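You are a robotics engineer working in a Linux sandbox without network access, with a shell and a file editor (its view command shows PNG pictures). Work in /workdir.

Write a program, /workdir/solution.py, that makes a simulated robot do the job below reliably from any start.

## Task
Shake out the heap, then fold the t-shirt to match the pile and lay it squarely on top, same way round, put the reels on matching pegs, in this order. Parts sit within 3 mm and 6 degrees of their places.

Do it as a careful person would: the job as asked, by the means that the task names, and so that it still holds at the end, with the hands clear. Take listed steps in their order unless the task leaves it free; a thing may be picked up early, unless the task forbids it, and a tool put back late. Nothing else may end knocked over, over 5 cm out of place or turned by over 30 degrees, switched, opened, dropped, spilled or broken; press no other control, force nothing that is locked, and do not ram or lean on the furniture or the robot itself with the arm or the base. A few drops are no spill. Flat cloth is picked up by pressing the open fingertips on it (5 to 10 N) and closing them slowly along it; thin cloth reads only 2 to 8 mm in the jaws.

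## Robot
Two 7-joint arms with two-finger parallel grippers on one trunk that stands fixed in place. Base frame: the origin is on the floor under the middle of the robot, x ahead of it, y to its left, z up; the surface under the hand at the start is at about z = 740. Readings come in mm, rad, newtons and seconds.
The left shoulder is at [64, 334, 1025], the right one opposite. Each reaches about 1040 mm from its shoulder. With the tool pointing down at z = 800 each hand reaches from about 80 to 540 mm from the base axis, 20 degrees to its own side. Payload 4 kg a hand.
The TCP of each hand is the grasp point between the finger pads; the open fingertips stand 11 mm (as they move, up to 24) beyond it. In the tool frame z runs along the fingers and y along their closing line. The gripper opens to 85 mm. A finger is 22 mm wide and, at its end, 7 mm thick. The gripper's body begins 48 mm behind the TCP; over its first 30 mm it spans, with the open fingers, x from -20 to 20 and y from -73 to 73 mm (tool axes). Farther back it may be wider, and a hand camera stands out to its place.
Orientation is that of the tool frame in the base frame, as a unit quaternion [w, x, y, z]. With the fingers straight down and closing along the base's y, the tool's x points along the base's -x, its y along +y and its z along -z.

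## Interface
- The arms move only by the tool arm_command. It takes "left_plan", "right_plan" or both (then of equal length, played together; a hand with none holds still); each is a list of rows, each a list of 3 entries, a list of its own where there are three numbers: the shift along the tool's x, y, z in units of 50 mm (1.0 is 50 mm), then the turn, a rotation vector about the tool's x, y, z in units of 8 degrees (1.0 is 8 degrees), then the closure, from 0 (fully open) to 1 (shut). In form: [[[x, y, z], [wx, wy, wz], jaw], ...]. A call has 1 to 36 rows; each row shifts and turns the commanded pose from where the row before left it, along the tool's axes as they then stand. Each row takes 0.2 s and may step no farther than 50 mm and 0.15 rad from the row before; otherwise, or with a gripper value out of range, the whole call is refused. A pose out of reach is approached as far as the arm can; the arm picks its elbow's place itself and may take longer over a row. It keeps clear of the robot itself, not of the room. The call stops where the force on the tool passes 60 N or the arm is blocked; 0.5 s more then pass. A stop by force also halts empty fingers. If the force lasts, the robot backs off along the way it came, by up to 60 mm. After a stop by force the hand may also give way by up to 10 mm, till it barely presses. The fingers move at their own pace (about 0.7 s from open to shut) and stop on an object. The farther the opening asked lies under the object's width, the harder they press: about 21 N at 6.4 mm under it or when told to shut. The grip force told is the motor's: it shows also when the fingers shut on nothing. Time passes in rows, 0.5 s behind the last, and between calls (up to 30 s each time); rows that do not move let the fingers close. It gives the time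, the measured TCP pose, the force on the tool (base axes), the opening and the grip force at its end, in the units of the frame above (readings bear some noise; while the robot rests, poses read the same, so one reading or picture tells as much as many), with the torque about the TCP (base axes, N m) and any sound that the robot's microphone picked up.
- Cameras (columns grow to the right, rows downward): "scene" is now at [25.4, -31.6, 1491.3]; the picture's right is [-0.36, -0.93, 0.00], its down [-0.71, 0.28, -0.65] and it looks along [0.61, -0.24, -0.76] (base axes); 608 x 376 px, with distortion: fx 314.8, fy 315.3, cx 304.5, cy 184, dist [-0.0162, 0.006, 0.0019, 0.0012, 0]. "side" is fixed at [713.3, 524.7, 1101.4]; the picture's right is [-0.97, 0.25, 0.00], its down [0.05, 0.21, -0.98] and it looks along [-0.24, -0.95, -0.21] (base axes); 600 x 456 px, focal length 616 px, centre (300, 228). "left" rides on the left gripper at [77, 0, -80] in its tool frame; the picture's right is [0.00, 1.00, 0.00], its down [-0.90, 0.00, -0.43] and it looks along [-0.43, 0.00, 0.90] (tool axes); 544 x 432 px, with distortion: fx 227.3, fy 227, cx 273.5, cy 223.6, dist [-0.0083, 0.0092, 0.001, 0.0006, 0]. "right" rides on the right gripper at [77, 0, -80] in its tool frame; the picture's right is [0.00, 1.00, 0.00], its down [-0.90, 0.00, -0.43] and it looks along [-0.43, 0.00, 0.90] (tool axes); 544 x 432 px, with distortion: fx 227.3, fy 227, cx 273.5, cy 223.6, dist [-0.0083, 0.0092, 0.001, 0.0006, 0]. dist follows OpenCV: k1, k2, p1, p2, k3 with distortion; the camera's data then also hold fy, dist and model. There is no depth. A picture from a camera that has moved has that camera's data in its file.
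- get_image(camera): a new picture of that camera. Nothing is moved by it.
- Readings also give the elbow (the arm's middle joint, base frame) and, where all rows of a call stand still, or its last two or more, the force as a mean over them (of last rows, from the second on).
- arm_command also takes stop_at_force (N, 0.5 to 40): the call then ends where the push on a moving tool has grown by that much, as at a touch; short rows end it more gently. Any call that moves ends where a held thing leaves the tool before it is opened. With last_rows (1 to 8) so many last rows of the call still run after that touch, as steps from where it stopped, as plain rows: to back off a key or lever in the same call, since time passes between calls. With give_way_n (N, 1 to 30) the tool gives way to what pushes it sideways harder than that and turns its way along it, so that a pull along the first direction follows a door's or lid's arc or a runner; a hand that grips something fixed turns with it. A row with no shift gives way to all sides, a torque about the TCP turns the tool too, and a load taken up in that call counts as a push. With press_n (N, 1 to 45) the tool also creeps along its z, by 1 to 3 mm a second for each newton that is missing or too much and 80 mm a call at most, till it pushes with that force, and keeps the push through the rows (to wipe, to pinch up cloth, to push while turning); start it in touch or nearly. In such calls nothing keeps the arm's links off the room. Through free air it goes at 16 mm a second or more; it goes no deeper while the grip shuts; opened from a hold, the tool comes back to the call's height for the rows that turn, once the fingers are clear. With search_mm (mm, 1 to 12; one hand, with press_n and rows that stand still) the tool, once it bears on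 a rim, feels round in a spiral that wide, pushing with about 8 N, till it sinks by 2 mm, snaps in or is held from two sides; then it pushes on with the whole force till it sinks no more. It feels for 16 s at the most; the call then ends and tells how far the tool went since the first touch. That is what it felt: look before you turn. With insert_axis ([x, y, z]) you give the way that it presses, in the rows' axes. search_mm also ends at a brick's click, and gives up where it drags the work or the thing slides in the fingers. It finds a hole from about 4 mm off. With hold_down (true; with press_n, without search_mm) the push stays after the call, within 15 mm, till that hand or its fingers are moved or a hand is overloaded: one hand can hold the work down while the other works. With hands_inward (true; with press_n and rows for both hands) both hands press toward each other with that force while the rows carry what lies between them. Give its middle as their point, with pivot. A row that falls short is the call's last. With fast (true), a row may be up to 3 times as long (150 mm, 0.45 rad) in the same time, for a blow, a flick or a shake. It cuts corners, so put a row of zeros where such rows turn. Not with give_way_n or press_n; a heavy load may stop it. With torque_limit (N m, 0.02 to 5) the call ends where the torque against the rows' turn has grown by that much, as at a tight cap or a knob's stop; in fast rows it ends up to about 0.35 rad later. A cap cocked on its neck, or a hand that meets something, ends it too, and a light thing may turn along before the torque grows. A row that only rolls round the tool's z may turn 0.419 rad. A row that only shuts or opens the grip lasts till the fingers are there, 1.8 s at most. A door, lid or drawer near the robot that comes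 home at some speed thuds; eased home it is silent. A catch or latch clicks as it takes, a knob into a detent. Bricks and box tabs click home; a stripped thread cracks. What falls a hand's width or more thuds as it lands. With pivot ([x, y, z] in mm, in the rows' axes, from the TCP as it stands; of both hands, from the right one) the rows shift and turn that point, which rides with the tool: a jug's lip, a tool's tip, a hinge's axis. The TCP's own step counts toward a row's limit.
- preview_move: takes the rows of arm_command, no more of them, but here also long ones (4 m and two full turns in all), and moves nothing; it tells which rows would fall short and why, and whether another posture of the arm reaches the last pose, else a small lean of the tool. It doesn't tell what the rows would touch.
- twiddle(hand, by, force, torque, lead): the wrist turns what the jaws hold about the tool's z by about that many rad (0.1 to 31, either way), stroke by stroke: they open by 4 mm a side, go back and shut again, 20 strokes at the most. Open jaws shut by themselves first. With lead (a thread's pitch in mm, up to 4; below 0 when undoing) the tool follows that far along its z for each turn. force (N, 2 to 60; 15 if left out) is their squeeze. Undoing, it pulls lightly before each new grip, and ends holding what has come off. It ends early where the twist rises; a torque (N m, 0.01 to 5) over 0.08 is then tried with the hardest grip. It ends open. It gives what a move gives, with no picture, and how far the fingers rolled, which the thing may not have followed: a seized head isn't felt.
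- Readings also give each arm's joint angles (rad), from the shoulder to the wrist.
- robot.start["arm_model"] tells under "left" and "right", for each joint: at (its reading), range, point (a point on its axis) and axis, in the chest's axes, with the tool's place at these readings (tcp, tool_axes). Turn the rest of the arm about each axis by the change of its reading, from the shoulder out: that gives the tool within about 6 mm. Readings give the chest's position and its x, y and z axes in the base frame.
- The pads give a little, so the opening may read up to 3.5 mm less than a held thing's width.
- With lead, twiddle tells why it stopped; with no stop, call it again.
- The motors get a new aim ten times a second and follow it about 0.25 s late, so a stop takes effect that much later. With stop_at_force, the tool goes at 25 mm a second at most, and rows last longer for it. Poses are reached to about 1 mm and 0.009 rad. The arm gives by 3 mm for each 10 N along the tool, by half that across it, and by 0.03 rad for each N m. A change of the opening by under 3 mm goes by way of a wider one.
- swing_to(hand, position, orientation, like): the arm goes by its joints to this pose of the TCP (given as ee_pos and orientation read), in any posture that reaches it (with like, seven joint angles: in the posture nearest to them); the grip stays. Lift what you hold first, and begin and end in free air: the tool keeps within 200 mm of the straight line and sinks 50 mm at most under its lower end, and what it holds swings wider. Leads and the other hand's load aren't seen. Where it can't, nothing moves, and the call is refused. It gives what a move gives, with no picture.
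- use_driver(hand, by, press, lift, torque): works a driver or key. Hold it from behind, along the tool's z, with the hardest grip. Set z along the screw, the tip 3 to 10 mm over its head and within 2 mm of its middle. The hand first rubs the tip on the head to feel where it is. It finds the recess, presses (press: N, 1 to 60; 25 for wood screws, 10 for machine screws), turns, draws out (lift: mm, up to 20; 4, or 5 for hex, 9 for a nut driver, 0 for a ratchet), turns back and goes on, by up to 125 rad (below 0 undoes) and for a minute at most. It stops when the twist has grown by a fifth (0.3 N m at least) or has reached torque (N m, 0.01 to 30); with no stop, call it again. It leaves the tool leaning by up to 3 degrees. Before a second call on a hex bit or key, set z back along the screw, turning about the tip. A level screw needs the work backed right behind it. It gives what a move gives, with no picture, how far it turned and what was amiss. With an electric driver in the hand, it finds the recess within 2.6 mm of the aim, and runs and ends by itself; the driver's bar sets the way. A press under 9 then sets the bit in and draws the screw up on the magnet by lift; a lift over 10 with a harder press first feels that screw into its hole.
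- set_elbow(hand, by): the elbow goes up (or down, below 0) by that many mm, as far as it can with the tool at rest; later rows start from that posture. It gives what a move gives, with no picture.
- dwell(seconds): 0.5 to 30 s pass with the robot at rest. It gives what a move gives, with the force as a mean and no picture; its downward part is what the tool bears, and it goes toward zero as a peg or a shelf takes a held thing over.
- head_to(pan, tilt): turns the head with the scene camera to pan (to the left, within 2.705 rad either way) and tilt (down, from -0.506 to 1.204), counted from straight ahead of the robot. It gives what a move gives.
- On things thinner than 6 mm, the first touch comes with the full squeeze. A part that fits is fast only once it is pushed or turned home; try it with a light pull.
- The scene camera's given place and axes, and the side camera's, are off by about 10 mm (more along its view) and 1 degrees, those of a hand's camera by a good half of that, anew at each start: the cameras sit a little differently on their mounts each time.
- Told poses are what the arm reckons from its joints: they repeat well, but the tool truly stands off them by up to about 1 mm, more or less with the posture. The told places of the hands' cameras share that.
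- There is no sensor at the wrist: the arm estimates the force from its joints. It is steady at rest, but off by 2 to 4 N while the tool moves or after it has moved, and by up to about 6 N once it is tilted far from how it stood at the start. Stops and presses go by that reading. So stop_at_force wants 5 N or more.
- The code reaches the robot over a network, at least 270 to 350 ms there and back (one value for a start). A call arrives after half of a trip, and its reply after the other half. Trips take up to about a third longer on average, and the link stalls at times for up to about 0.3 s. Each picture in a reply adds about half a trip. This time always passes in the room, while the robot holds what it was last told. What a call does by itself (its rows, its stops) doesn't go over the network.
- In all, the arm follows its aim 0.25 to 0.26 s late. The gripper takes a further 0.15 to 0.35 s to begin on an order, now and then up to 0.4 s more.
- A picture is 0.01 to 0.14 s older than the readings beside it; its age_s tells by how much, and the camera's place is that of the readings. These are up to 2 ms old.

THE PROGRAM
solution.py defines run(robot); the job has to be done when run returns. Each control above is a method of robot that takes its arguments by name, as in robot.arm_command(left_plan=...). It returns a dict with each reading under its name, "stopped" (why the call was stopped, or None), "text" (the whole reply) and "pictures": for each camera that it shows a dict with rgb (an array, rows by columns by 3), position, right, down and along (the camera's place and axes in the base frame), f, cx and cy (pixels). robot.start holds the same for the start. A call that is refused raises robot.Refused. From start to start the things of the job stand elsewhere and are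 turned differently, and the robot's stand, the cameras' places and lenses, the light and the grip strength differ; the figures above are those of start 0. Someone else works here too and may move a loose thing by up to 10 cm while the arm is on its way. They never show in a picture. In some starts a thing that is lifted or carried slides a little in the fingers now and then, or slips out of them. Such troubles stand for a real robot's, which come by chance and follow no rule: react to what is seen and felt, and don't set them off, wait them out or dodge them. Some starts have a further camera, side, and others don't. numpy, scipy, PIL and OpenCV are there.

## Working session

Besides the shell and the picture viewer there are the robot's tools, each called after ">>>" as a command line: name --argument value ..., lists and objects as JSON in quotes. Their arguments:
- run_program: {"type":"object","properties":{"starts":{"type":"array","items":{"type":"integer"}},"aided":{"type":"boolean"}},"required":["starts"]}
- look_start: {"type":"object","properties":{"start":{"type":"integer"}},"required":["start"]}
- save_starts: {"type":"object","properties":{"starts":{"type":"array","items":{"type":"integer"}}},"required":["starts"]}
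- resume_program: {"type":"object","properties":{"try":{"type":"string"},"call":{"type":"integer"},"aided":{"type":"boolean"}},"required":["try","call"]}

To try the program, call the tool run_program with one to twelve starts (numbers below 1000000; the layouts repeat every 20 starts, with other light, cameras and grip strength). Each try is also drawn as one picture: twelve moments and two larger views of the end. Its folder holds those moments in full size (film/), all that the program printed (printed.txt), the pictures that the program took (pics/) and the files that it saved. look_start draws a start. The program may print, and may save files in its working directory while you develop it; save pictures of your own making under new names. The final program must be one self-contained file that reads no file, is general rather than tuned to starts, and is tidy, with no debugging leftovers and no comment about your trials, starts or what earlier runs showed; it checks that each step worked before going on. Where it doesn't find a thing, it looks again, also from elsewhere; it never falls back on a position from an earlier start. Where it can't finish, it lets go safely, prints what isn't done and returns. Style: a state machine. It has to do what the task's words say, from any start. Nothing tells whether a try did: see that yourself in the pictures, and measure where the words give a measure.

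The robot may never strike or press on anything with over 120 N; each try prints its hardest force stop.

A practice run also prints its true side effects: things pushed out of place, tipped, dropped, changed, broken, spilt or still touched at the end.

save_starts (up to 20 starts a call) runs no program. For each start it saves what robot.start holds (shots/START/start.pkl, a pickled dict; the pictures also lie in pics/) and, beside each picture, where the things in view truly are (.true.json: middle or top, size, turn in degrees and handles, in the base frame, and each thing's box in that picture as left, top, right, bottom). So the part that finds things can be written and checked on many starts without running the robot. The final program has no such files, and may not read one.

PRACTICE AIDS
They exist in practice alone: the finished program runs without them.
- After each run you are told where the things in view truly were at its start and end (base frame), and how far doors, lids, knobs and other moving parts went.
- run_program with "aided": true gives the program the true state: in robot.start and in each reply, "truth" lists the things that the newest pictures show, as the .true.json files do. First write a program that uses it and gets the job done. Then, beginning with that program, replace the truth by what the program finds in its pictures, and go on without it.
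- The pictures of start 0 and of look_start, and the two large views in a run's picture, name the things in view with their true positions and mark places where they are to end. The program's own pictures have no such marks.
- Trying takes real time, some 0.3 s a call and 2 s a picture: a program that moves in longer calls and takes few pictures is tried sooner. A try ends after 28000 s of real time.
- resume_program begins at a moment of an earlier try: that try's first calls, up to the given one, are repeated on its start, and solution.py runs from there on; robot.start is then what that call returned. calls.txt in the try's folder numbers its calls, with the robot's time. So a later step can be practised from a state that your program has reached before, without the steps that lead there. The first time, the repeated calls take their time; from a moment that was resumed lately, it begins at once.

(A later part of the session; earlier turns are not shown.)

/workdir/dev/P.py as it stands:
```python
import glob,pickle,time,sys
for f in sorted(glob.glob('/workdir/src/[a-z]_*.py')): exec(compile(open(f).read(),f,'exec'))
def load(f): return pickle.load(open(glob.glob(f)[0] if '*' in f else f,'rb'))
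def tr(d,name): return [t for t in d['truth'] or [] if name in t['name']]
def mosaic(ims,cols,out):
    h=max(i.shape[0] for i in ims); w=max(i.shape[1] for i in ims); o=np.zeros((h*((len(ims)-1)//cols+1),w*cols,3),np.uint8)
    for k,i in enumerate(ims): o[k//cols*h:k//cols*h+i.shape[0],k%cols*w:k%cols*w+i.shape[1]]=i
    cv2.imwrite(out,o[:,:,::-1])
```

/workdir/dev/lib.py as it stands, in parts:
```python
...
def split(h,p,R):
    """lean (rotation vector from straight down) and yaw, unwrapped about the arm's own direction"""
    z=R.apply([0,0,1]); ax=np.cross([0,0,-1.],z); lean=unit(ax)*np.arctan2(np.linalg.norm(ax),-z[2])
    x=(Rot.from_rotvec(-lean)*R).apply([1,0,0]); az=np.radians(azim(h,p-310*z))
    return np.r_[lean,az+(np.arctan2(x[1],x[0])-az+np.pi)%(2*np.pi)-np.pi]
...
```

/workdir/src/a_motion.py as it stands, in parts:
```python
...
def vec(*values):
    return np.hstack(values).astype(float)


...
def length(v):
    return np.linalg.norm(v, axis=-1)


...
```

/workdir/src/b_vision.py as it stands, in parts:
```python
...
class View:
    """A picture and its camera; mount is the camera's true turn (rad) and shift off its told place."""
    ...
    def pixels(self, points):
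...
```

View /workdir/v/a.png

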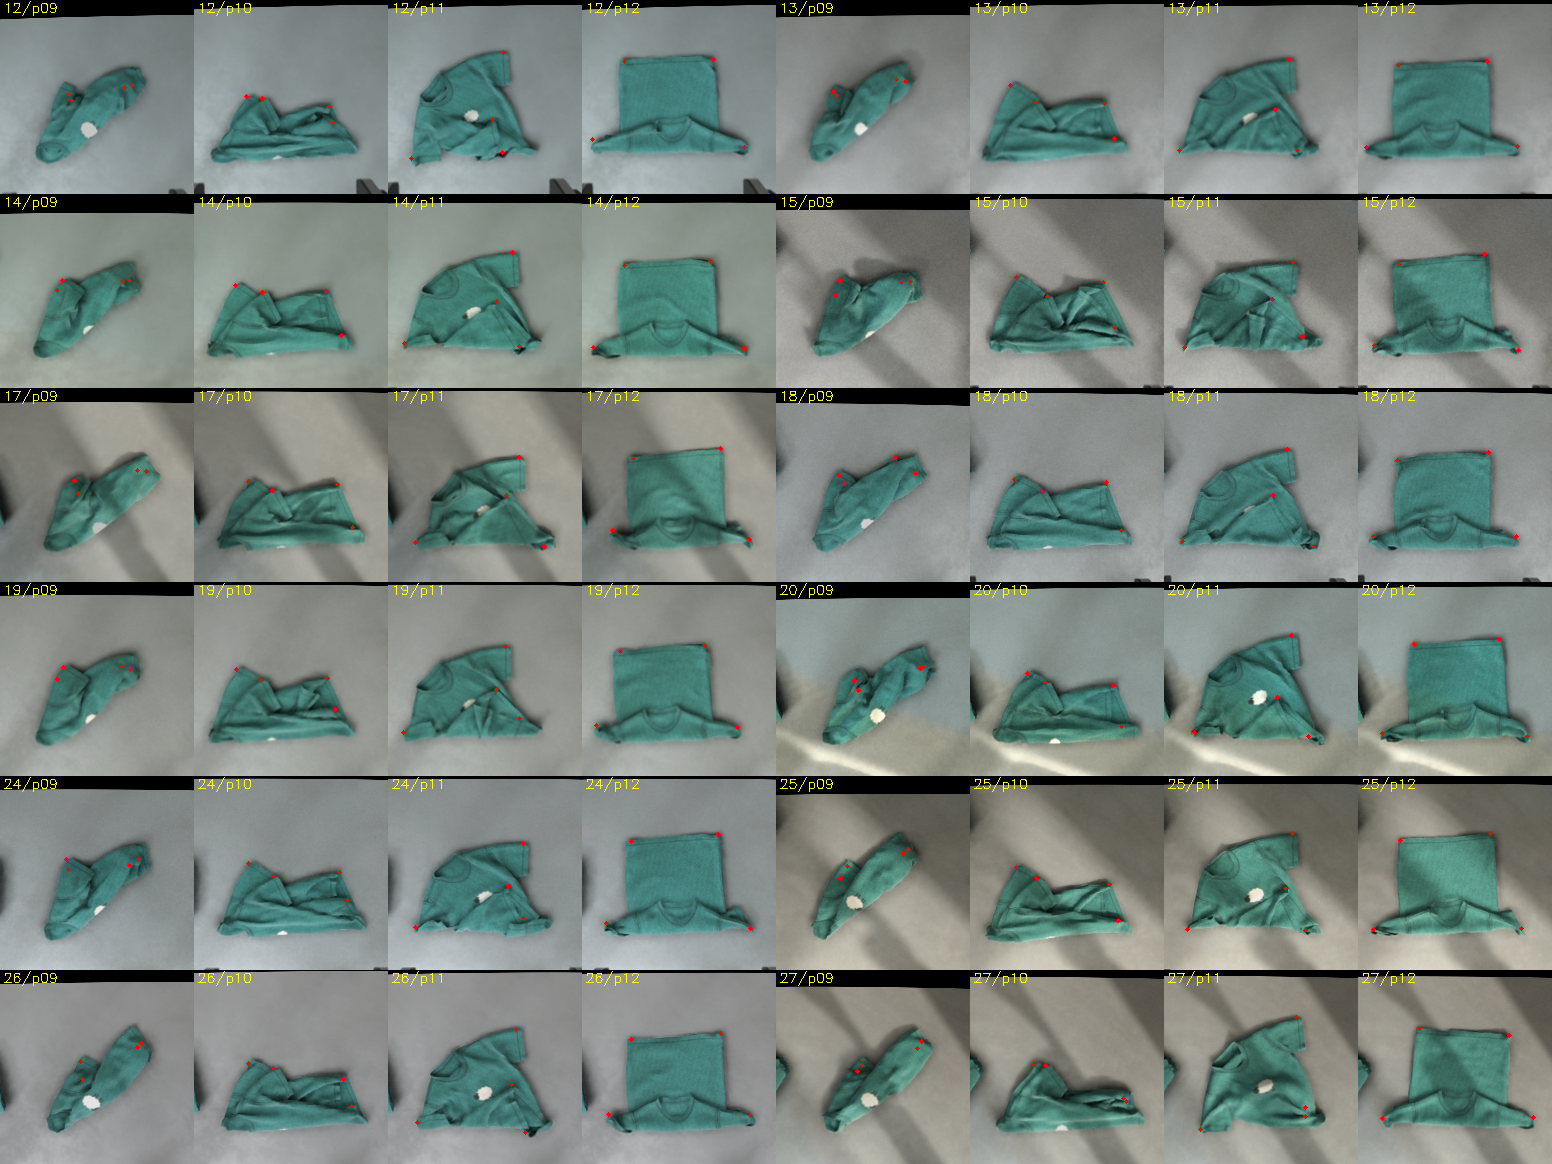

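```bash
cd /workdir/dev; python3 m.py ../v/b.png 3 0.55 430:700:-250:20 ../runs/011_start24/p08* ../runs/011_start25/p08* ../runs/011_start35/p08*; grep -n "def run" -A48 exp8.py | cut -c1-240; ls ../runs/008_start0/*.pkl | xargs -n1 basename | tr '\n' ' '; ls ../runs
```

```text
2:def run(robot):
3-    spy=Spy(robot); a=Arms(spy); S=START
4-    L,R=LEFT,RIGHT
5-    def T():
6-        t=spy.shirt(); return np.array(t['own_corners']+[t['neck']],float)
7-    def pic(cam,tag): spy.tag=tag; spy.get_image(camera=cam)
8-    def rest(hs=HANDS): a.move({h:reach_for(h,REST[h]) for h in hs},pace=FAST)
9-    def look(c,tag,H=400,yaw=0):
10-        p=vec(c[:2],TABLE+H); d=towards(yaw)
11-        a.move({L:reach_for(L,REST[L])},pace=FAST) if length(a.pose(L)[:3]-REST[L])>30 else 0
12-        a.move({R:reach_for(R,p+vec(-25*d,-125),yaw,22*d),'open':85},pace=FAST); pic(R,tag)
13-    def plan(paths,closings,hands=None):
14-        """paths: per grip list of (x,y,z,lx,ly,turn)"""
15-        best=None
16-        for hs in ([hands] if hands else itertools.permutations(HANDS,len(paths))):
17-            for sides in itertools.product((90,-90),repeat=len(paths)):
18-                yaws=[unwound(h,vec(p[0][:5],c+s))[5] for h,p,c,s in zip(hs,paths,closings,sides)]
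19-                out=[];tot=0;prev=None
20-                for i in range(len(paths[0])):
21-                    prev,c=settle({h:p[i]+vec(0,0,0,0,0,y) for h,p,y in zip(hs,paths,yaws)},level=i==0,before=prev); out.append(prev); tot+=c
22-                if best is None or tot<best[0]: best=(tot,out)
23-        log('plan',round(best[0],1),[{h[0]:np.round(p[3:]).astype(int).tolist() for h,p in o.items()} for o in (best[1][0],best[1][-1])]); return best[1]
24-    def pinch(ps,w,top=5):
25-        cur=a.poses(ps); ps={h:vec(p[:2],TABLE,p[3:]) for h,p in ps.items()}
26-        a.move({**shifted(ps,0,0,130),'open':w},{**shifted(ps,0,0,top+10),'rows':2},pace=FAST)
27-        for h in ps: a.move({h:ps[h]-vec(0,0,6,0,0,0),'rows':3},stop_at_force=6)
28-        a.move({**shifted(a.poses(ps),0,0,1),'open':0},dict.fromkeys(ps))
29-    def release(hs,sweep=None,w=40):
30-        a.set_opening(hs,w); ps=a.poses(hs)
31-        if sweep: ps={h:p+vec(sweep[h],0,0,0,0) for h,p in ps.items()}
32-        a.move({**ps,'rows':2 if sweep else 1},{**shifted(ps,0,0,40),'rows':1},shifted(ps,0,0,150),pace=FAST)
33-    def shake(hs):
34-        ps=a.poses(hs); a.move(*[shifted(ps,0,0,dz) for dz in (-100,-100,0,0,-100,-100,0)],pace=FAST)
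35-    def strip(h,p,q,top):
36-        y=a.pose(h)[5]; p0=a.pose(h)
37-        a.move({h:reach_for(h,p0[:3]+vec(0,0,130),y)},{h:reach_for(h,vec(p,top))},pace=BRISK); shake([h])
38-        a.move(*[{h:reach_for(h,vec(p+(q-p)*t,top+(770-top)*min(1,t/0.9)))} for t in (0.3,0.6,0.9,1)])
39-    def inward(k):
40-        C=T()[:,:2]; return unit(C.mean(0)-C[k])
41-    def corner(k,n,w=42,depth=22): return T()[k,:2]+n*(depth-w/2)
42-    # calibration views
43-    c=np.mean([t['centre'] for t in spy.truth if 'reel' in t['name']],0)[:2]
44-    rest([L])
45-    for i,(dx,z,yaw,ln) in enumerate(((0,960,-130,0),(-60,880,-20,25),(20,880,70,0),(-90,1000,-20,22))):
46-        a.move({R:reach_for(R,vec(c+(dx,0),z),yaw,ln*towards(yaw))},pace=FAST); pic(R,f'c{i}')
47-    pile=[t for t in spy.truth if 'folded' in t['name']]
48-    look(T().mean(0)-vec(40,0,0),'heap')
49-    a.move({R:reach_for(R,(480,120,980),60,30*towards(60))},pace=FAST); pic(R,'pile')
50-    pile=max([t for t in spy.truth if 'folded' in t['name']],key=lambda t:t['centre'][2]); rest([R])
p01_right_c0.pkl p02_right_c1.pkl p03_right_c2.pkl p04_right_c3.pkl p05_right_heap.pkl p06_right_pile.pkl p07_right_strip1.pkl p08_right_strip2.pkl p09_right_diag.pkl p10_scene_sleeveshang.pkl p11_right_sleeves.pkl p12_scene_hem0hang.pkl p13_right_hem0.pkl p14_scene_hem1hang.pkl p15_right_hem1.pkl 002_start18
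003_start0
004_start0
004_start1
005_start0
005_start1
005_start2
005_start3
006_start0
007_start0
007_start1
007_start12
007_start15
007_start17
007_start19
007_start2
007_start3
007_start4
007_start5
007_start6
007_start7
008_start0
008_start1
008_start10
008_start11
008_start2
008_start3
008_start4
008_start5
008_start6
008_start7
008_start8
008_start9
009_start10
009_start11
009_start12
009_start13
009_start14
009_start15
009_start16
009_start17
009_start18
009_start19
009_start8
009_start9
010_start12
010_start13
010_start14
010_start15
010_start16
010_start17
010_start18
010_start19
010_start20
010_start21
010_start22
010_start23
011_start24
011_start25
011_start26
011_start27
011_start28
011_start29
011_start30
011_start31
011_start32
011_start33
011_start34
011_start35
```

View /workdir/v/b.png

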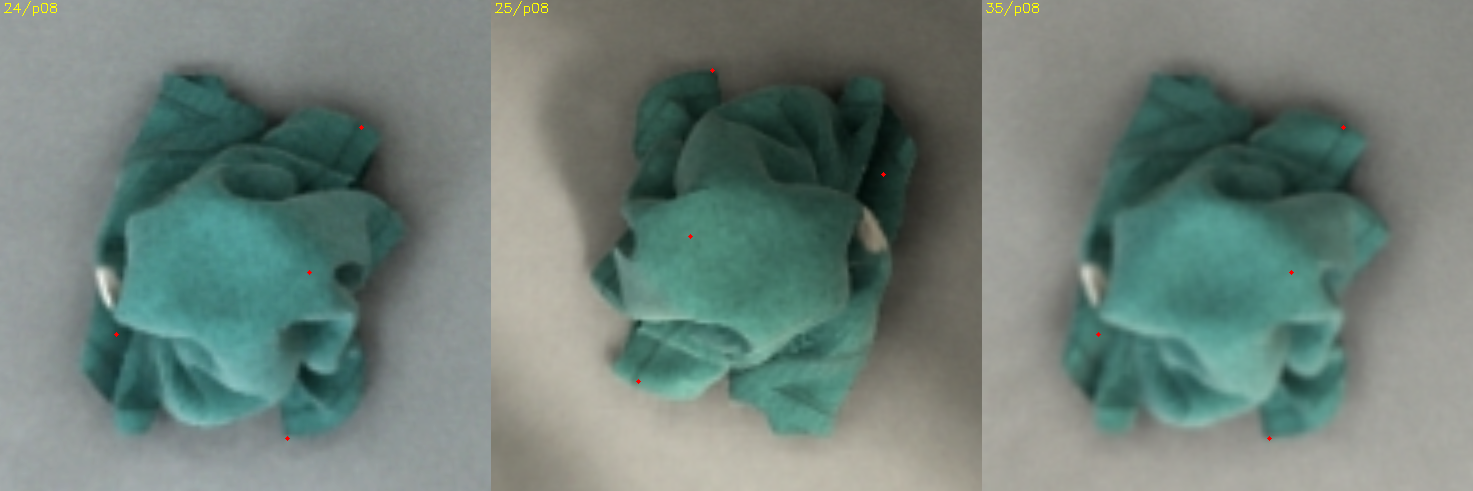

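```bash
cd /workdir/dev; sed -n 51,85p exp8.py | cut -c1-260; python3 - <<'E'
import pickle,shutil
M=pickle.load(open('mounts.pkl','rb'))
for s in range(12): pickle.dump(M[f'008_start{s}'],open(f'../runs/008_start{s}/mount.pkl','wb'))
E
fs=""; for s in $(seq 0 11); do fs="$fs $(ls ../runs/008_start$s/p*right_{strip1,strip2,diag}.pkl 2>/dev/null| tr '\n' ' ')"; done; python3 m.py ../v/a.png 8 2.9 200:760:-380:180 $fs
```

```text
    c=np.array(spy.shirt()['centre'][:2])+vec(-20,0)+vec(S%3-1,S//3%3-1)*20
    p=reach_for(L,vec(c,771),-40+40*(S%3)); a.move({**shifted({L:p},0,0,130),'open':85},{L:p},pace=FAST); a.set_opening([L],0)
    strip(L,vec(620,-170),vec(320,-30),1130); hp=a.pose(L)[:2]; release([L],w=70); look(vec(430,-110),'strip1')
    k=np.argmax(length(T()[:4,:2]-hp)); n=inward(k); rest([R])
    pinch(plan([[vec(corner(k,n),TABLE,0,0,0)]],[bearing(n)],(L,))[0],42)
    strip(L,vec(620,-260),vec(260,110),1230); hp=a.pose(L)[:2]
    a.move({R:reach_for(R,(480,-220,960),0,(20,0))},pace=FAST); pic(R,'strip2')
    k=np.argmax(length(T()[:4,:2]-hp)); n=inward(k); g=corner(k,n)
    pinch(plan([[vec(g,TABLE,0,0,0)]],[bearing(n)],(R,))[0],42)
    def lay_path(gap,hang,axis,end,drag,low=10):
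        """frames (centre,z) ; hands end at `end`, moving along axis"""
        d=towards(axis); run_=hang+drag
        return [(end-d*run_,TABLE+hang+25),(end-d*run_*0.66,TABLE+hang*0.66),(end-d*run_*0.33,TABLE+hang*0.3),(end-d*25,TABLE+low+12),(end,TABLE+low)]
    gap=min(440,length(g-hp)*1.04+10); ps=a.poses(); prev=None; fr=[]
    for c,z in [(vec(520,-100),1050)]+lay_path(gap,290,180,vec(270,-100),50):
        prev,_=settle({h:vec(c+(0,sg*gap/2),z,0,0,ps[h][5]) for h,sg in((L,1),(R,-1))},before=prev); fr.append(prev)
    a.move(shifted(ps,0,0,130),fr[0],pace=BRISK); shake(HANDS); a.move(*fr[1:]); release(HANDS,{L:vec(-10,25),R:vec(-10,-25)})
    look(vec(400,-100),'diag')
    def spread(ks,ns,gap,hang,axis,end,drag,hands,shaken,tag,closings=None):
        gs=[corner(k,n) for k,n in zip(ks,ns)]; b0=bearing(gs[0]-gs[1]); side=towards(axis+90)
        paths=[[vec(g,TABLE,0,0,0),vec(g,TABLE+130,0,0,0)] for g in gs]
        b1=axis+90; ref=90 if hands[0]==L else -90; turn=wrap(b1-ref)-wrap(b0-ref)
        for c,z in [(vec(470,-100),TABLE+hang+50)]+lay_path(gap,hang,axis,end,drag):
            for p,sg in zip(paths,(1,-1)): p.append(vec(c+sg*side*gap/2,z,0,0,turn))
        fr=plan(paths,closings or [bearing(n) for n in ns],hands); pinch(fr[0],42)
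        a.move(fr[1],fr[2],pace=BRISK)
        if shaken: shake(HANDS)
        pic('scene',tag+'hang')
        a.move({**fr[3],'pace':BRISK},*fr[4:]); release(HANDS,{h:25*unit(towards(axis)+sg*side*0.6) for h,sg in zip(hands,(1,-1))})
        look(T().mean(0),tag)
    C=T()
    if length(C[0]-C[1])<245 or abs(length(C[0]-C[2])-length(C[1]-C[3]))>70 or abs(length(C[0]-C[3])-length(C[1]-C[2]))>70:
        ks=sorted((2,3),key=lambda k:C[k,1]); ns=[unit(C[4,:2]-C[k,:2])*0.5+inward(k) for k in ks]; ns=[unit(n) for n in ns]
        spread(ks,ns,395,290,180,vec(270,-100),40,(R,L),True,'sleeves')
    for rep in range(2):
```

View /workdir/v/a.png

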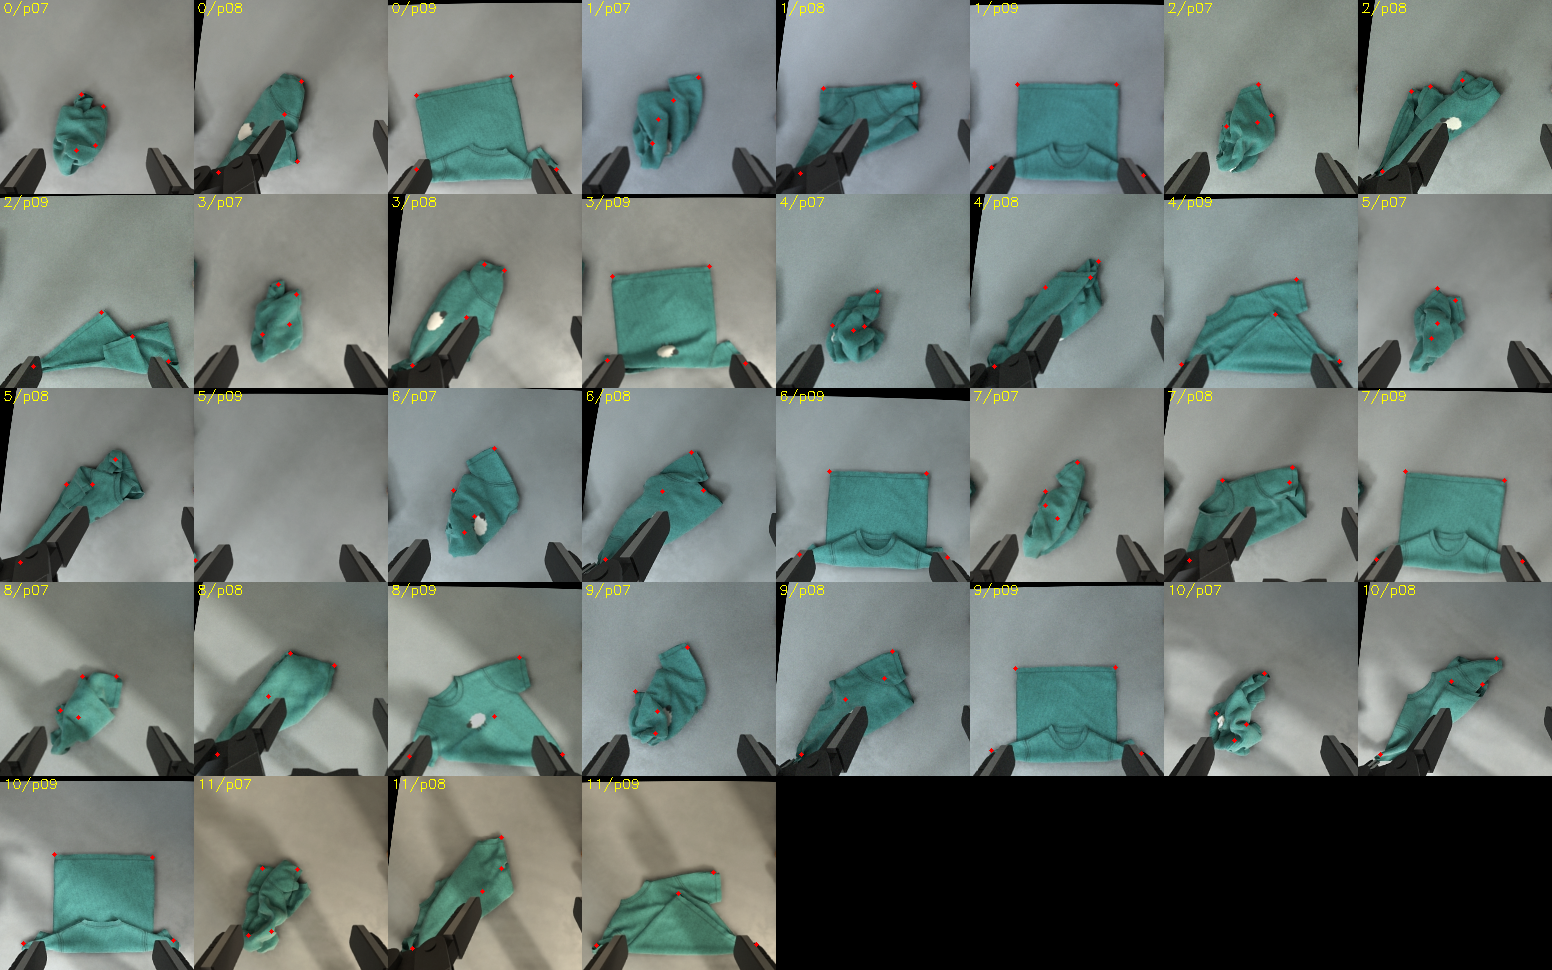

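```bash
cd /workdir/dev; ls ../runs/011_start24/*.pkl | xargs -n1 basename | tail -16 | tr '\n' ' '; fs=""; for s in 24 25 26 27 29 31; do for t in f1 a1 f2 a2 half; do f=$(ls ../runs/011_start$s/p*right_$t.pkl 2>/dev/null | tail -1); [ -z "$f" ] && f=$prev; prev=$f; fs="$fs $f"; done; done; python3 m.py ../v/a.png 5 1.5 290:740:-290:110 $fs
```

```text
p13_scene_<module>.pkl p14_right_look_at_shirt.pkl p15_right_f1.pkl p16_right_a1.pkl p17_right_f2.pkl p18_right_a2.pkl p19_scene_half.pkl p20_right_half.pkl p21_right_stack.pkl p22_scene_stack.pkl p23_scene_stack.pkl p24_scene_stack.pkl p25_right_stack.pkl p26_scene_stack.pkl p27_left_side.pkl p28_left_side.pkl 
```

View /workdir/v/a.png

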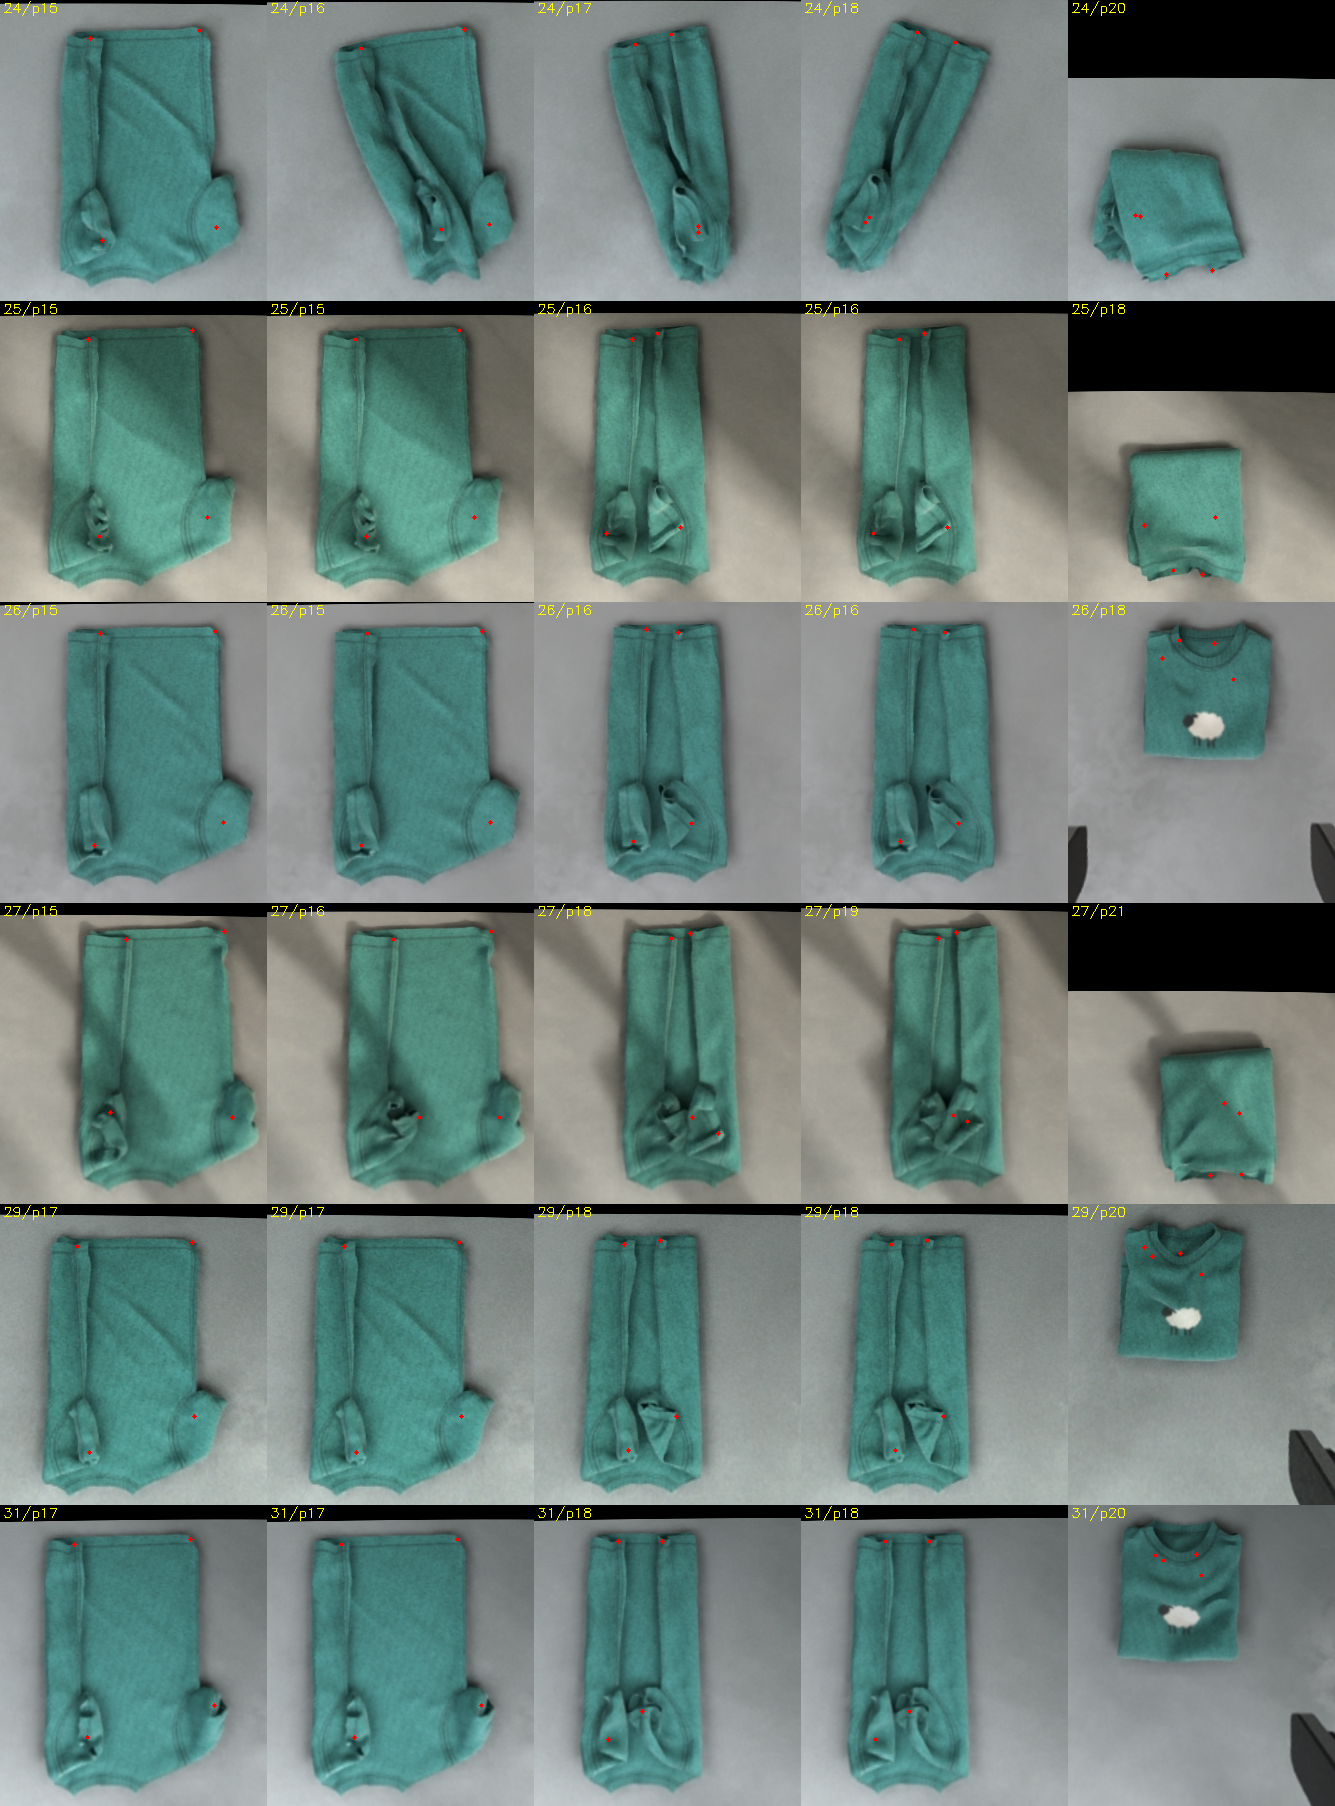

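```bash
cd /workdir/dev; cat > crop.py <<'E'
from P import *
# crop.py out cols size span files : crops round the shirt (truth centre), span in mm
out,cols,n,span=sys.argv[1],int(sys.argv[2]),int(sys.argv[3]),float(sys.argv[4]); ims=[]
for f in sys.argv[5:]:
    d=load(f); v=View(d['pic']); t=tr(d,'mended'); c=np.array(t[0]['centre']) if t else vec(500,0,800); u=v.pixels(c); s=n/(v.focal[0]*span/length(c-v.place))
    im=cv2.warpAffine(v.rgb,np.array([[s,0,n/2-s*u[0]],[0,s,n/2-s*u[1]]]),(n,n),flags=cv2.INTER_CUBIC)
    im=np.clip(im.astype(float)*150/np.percentile(im,75).clip(60),0,255).astype(np.uint8)
    cv2.putText(im,f.split('start')[1].split('_')[0],(3,12),0,0.45,(255,255,0)); ims.append(im)
mosaic(ims,cols,out)
E
fs=""; for s in 25 26 27 29 31; do fs="$fs $(ls ../runs/011_start$s/p*scene_stack.pkl | head -3) $(ls ../runs/011_start$s/p*right_stack.pkl | tail -1) $(ls ../runs/011_start$s/p*left_side.pkl)"; done; python3 crop.py ../v/a.png 6 260 360 $fs; grep -A14 '^stack' ../runs/011_start27/log.txt | cut -c1-250
```

```text
stack 1 1 True 28.0 [{'l': [-14, -24, 92], 'r': [-16, 13, 92]}, {'l': [9, -51, 59], 'r': [11, -9, 59]}]
#147 t=409.7 R1989 travel<pinch r:517,-175,878 w85.2 F-1,-2,-2 e-3  | 331,-104,745 333,-150,743 425,-147,761 439,-125,751 340,-124,743 o0.27 z777
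#148 t=415.5 R1995 travel<pinch l:513,-41,875 w27.9 F-3,2,0 e2  | 331,-104,745 333,-150,743 425,-147,761 439,-125,751 340,-124,743 o0.27 z777
#149 t=417.4 R1997 pinch<stack l:512,-44,798 w63.9 F-3,1,-1 e0 r:516,-174,798 w64.5 F-1,0,-2 e-4  | 331,-104,745 333,-150,743 425,-147,761 439,-125,751 340,-124,743 o0.27 z777
#150 t=419.6 R2011 pinch<stack l:513,-43,768 w64.8 F-2,1,4 e1  | 332,-103,744 333,-150,743 425,-146,761 439,-125,751 340,-124,743 o0.27 z776
#151 t=421.8 R2034 pinch<stack r:518,-175,768 w65.1 F2,-1,4 e-4  | 332,-103,745 333,-150,743 425,-147,760 440,-126,751 340,-124,743 o0.27 z776
#152 t=424.2 R2071 pinch<stack l:514,-43,768 w7.2 F-3,6,17 e1 r:519,-174,768 w8.7 F-2,-2,16 e-4  | 358,-98,745 355,-149,744 447,-146,760 457,-126,751 359,-124,742 o0.24 z774
#153 t=425.8 R2092 turn_head<stack  | 358,-98,745 355,-149,744 447,-146,760 457,-126,751 359,-124,742 o0.24 z774
#154 t=428.1 R2125 carry<stack l:339,-49,999 w6.3 F-2,1,-2 e-2 r:348,-180,999 w7.5 F0,-1,-2 e-5  | 292,-104,833 305,-152,821 321,-147,907 341,-128,915 313,-126,812 o0.11 z1002
#155 p23_scene_stack.pkl
#156 t=431.5 R2179 carry<stack l:569,272,1006 w6.3 F-2,2,0 e-8 r:505,158,1010 w7.5 F0,-1,-1 e-8  | 516,240,837 498,186,827 506,190,914 533,196,924 526,199,817 o0.1 z1012
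#157 p24_scene_stack.pkl
#158 t=435.3 R2234 carry<stack l:407,372,813 w6.0 F-3,1,-1 e7 r:348,257,822 w7.5 F2,1,2 e1  | 491,267,789 469,197,786 414,244,792 426,256,805 505,213,784 o0.24 z823
#159 p25_scene_stack.pkl
#160 t=437.5 R2263 set_opening<release l:407,372,813 w30.0 F-1,0,-1 e7 r:348,257,821 w30.3 F2,0,-2 e2  | 491,267,788 470,196,786 415,243,793 428,255,805 505,213,783 o0.25 z827
```

View /workdir/v/a.png

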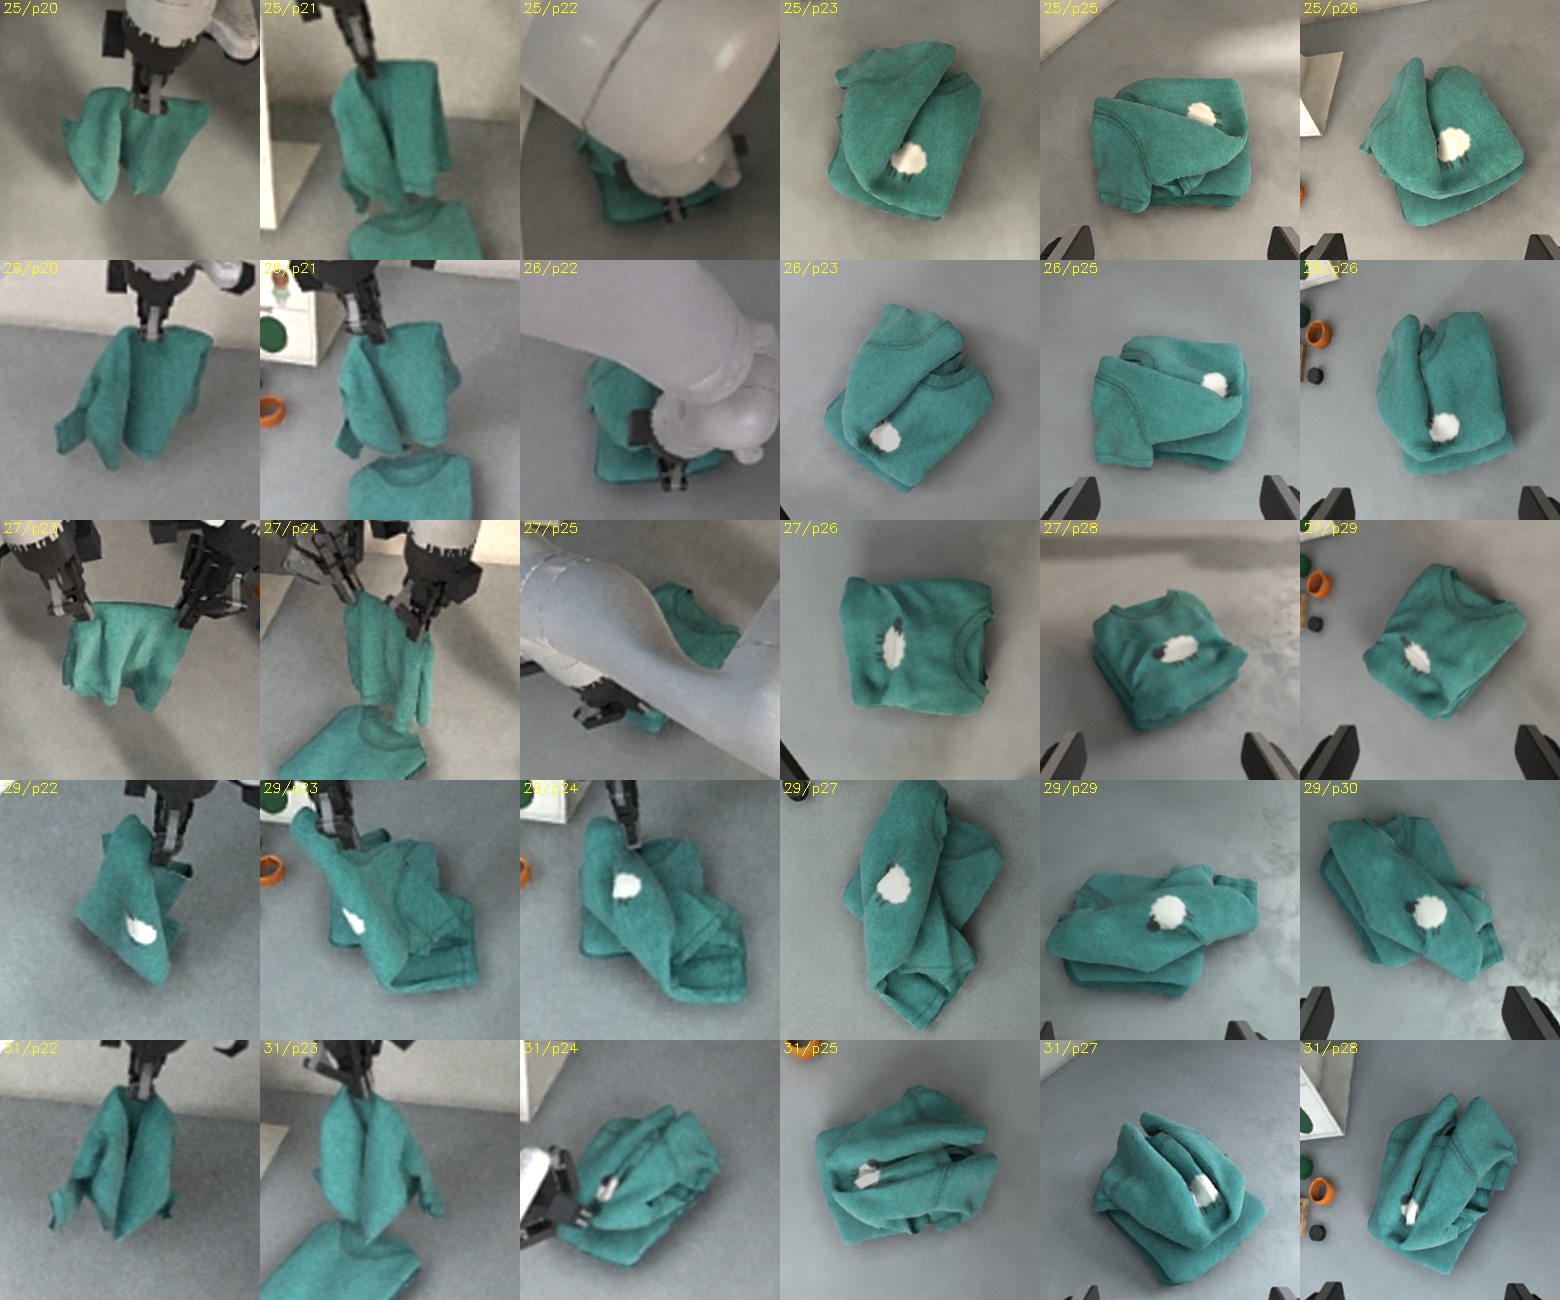

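```bash
cd /workdir/dev; python3 crop.py ../v/a.png 3 500 330 ../runs/011_start27/p2{2,3,4,6,8,9}*; grep -A8 '#160' ../runs/011_start27/log.txt | cut -c1-250; for s in 25 26 27; do grep -A9 '^half' ../runs/011_start$s/log.txt | cut -c1-230; done
```

```text
#160 t=437.5 R2263 set_opening<release l:407,372,813 w30.0 F-1,0,-1 e7 r:348,257,821 w30.3 F2,0,-2 e2  | 491,267,788 470,196,786 415,243,793 428,255,805 505,213,783 o0.25 z827
#161 t=439.5 R2280 release<stack l:403,401,950 w30.0 F-2,1,0 e4 r:346,260,972 w30.3 F0,1,-2 e-5  | 491,267,788 470,196,786 414,243,793 427,255,805 505,213,783 o0.26 z827
#162 t=442.6 R2284 travel<rest l:440,470,984 w30.0 F-2,1,-2 e2  | 491,267,788 470,196,786 414,243,793 427,255,805 505,213,783 o0.26 z827
#163 t=445.0 R2288 travel<look r:382,176,1075 w30.3 F2,1,-1 e-2  | 491,267,788 470,196,786 414,243,793 427,255,805 505,213,783 o0.26 z827
#164 t=446.7 R2290 set_opening<look r:383,176,1075 w85.2 F2,2,-1 e-3  | 491,267,788 470,196,786 414,243,793 427,255,805 505,213,783 o0.26 z827
#165 p26_right_stack.pkl
#166 t=451.5 R2296 travel<rest r:450,-450,984 w85.2 F1,0,-2 e-1  | 491,267,788 470,196,786 414,243,793 427,255,805 505,213,783 o0.26 z827
#167 p27_scene_stack.pkl
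#168 t=460.7 R2308 travel<look l:355,416,934 w30.0 F-1,0,-1 e2  | 491,267,788 470,196,786 414,243,793 427,255,805 505,213,783 o0.26 z827
half 2 15.4
#118 t=331.1 R1559 travel<pinch r:696,-119,879 w85.2 F0,-1,2 e-1  | 683,-38,753 691,-75,756 401,-109,759 391,1,765 323,-73,742 o0.51 z781
#119 t=337.6 R1566 travel<pinch l:690,0,878 w26.4 F-2,0,2 e2  | 683,-38,753 691,-75,756 401,-109,759 391,1,765 323,-73,742 o0.51 z781
#120 t=339.9 R1569 pinch<half_fold l:690,3,801 w44.4 F0,-1,3 e2 r:696,-119,802 w44.1 F1,-1,2 e-2  | 683,-38,753 691,-75,756 401,-109,759 391,1,765 323,-73,742 o0.51 z781
#121 t=342.8 R1588 pinch<half_fold l:690,1,767 w44.4 F1,-2,2 e2 stopped in row 3 (left hand): F by as much as was asked; the c | 684,-40,752 691,-75,756 401,-109,759 391,1,765 323,-73,742 o0.51 z781
#122 t=345.6 R1622 pinch<half_fold r:696,-119,767 w44.4 F-1,0,4 e-2 stopped in row 3 (right hand): F by as much as was asked; the  | 684,-40,752 692,-75,756 401,-109,759 391,1,765 323,-73,742 o0.51 z781
#123 t=347.5 R1648 pinch<half_fold l:690,0,769 w3.6 F-3,-1,4 e2 r:696,-120,769 w4.5 F0,0,7 e-2  | 696,-39,762 704,-80,762 418,-111,759 406,-2,765 337,-76,742 o0.49 z780
#124 t=351.2 R1706 carry<half_fold l:355,-3,790 w3.6 F-1,-1,2 e24 r:352,-122,792 w3.9 F-2,1,0 e10  | 351,-47,782 348,-88,776 415,-112,754 402,-5,756 337,-76,742 o0.26 z786
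#125 p17_scene_half.pkl
#126 t=353.3 R1731 set_opening<release l:355,-3,789 w28.5 F-2,-2,1 e24 r:353,-122,792 w27.9 F1,0,1 e11  | 334,-48,746 336,-84,763 416,-111,755 403,-5,759 338,-76,742 o0.26 z786
half 1 10.4
#118 t=322.4 R1550 travel<pinch r:340,-160,879 w85.0 F1,0,0 e-0  | 699,-58,750 695,-107,756 408,-126,760 381,-39,757 333,-83,744 o0.53 z771
#119 t=329.1 R1558 travel<pinch l:344,-8,879 w26.2 F0,2,1 e0  | 699,-58,750 695,-107,756 408,-126,760 381,-39,757 333,-83,744 o0.53 z771
#120 t=330.9 R1561 pinch<half_fold l:344,-7,801 w54.2 F0,-1,1 e4 r:340,-160,802 w54.2 F0,1,1 e-0  | 699,-58,750 695,-107,756 408,-126,760 381,-39,757 333,-83,744 o0.53 z771
#121 t=333.7 R1579 pinch<half_fold l:346,-8,766 w54.2 F1,0,2 e6 stopped in row 3 (left hand): F by as much as was asked; the c | 699,-58,750 695,-107,756 408,-126,760 381,-39,757 333,-83,743 o0.54 z771
#122 t=336.4 R1609 pinch<half_fold r:340,-160,764 w54.2 F-1,1,4 e-0 stopped in row 3 (right hand): F by as much as was asked; the  | 699,-58,750 695,-107,756 408,-126,760 380,-39,757 333,-83,743 o0.54 z771
#123 t=338.7 R1646 pinch<half_fold l:346,-8,769 w3.1 F1,1,5 e6 r:342,-158,768 w2.1 F1,0,6 e0  | 683,-58,750 679,-107,756 390,-126,760 362,-41,758 321,-80,752 o0.53 z770
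#124 t=342.5 R1714 carry<half_fold l:676,-20,792 w2.8 F0,0,0 e5 r:676,-171,789 w1.8 F-1,1,1 e-2  | 683,-57,750 678,-108,756 625,-138,749 655,-30,747 668,-90,787 o0.26 z804
#125 p17_scene_half.pkl
#126 t=344.5 R1745 set_opening<release l:676,-20,792 w28.0 F0,0,0 e4 r:676,-171,789 w27.6 F0,0,1 e-2  | 683,-57,750 678,-108,757 624,-138,749 655,-31,747 658,-91,788 o0.25 z807
half 2 18.5
#130 t=357.7 R1804 travel<pinch r:700,-164,878 w84.9 F-1,2,-1 e0  | 687,-96,754 696,-123,753 413,-139,769 422,-119,752 323,-116,743 o0.51 z776
#131 t=364.0 R1812 travel<pinch l:692,-40,877 w26.1 F-1,1,0 e2  | 687,-96,754 696,-123,753 413,-139,769 422,-119,752 323,-116,743 o0.51 z776
#132 t=365.8 R1815 pinch<half_fold l:692,-39,800 w44.1 F-2,0,-2 e3 r:700,-163,803 w44.1 F0,-1,0 e-1  | 687,-96,754 696,-123,753 413,-139,769 422,-119,752 323,-116,743 o0.51 z776
#133 t=368.6 R1828 pinch<half_fold l:692,-39,767 w44.1 F0,1,1 e3 stopped in row 3 (left hand): F by as much as was asked; the c | 688,-96,753 696,-123,753 413,-139,768 422,-119,752 323,-116,743 o0.51 z776
#134 t=371.5 R1849 pinch<half_fold r:701,-163,766 w44.1 F0,1,1 e-1 stopped in row 3 (right hand): F by as much as was asked; the  | 688,-95,753 697,-125,758 413,-139,768 422,-119,752 323,-116,743 o0.51 z776
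#135 t=373.2 R1864 pinch<half_fold l:691,-39,768 w3.3 F-2,1,1 e3 r:700,-163,768 w2.7 F-1,0,1 e-1  | 705,-88,761 714,-132,758 432,-146,768 440,-125,752 340,-124,743 o0.5 z776
#136 t=377.0 R1908 carry<half_fold l:354,-44,789 w3.3 F-2,3,2 e32 r:351,-168,790 w2.7 F0,0,-1 e8  | 358,-96,793 336,-147,769 423,-146,760 439,-125,751 340,-124,743 o0.26 z794
#137 p20_scene_half.pkl
#138 t=379.2 R1932 set_opening<release l:354,-44,789 w27.9 F-4,3,0 e32 r:351,-168,790 w27.9 F1,0,-1 e8  | 331,-105,746 334,-150,755 424,-146,761 439,-125,751 340,-124,743 o0.26 z795
```

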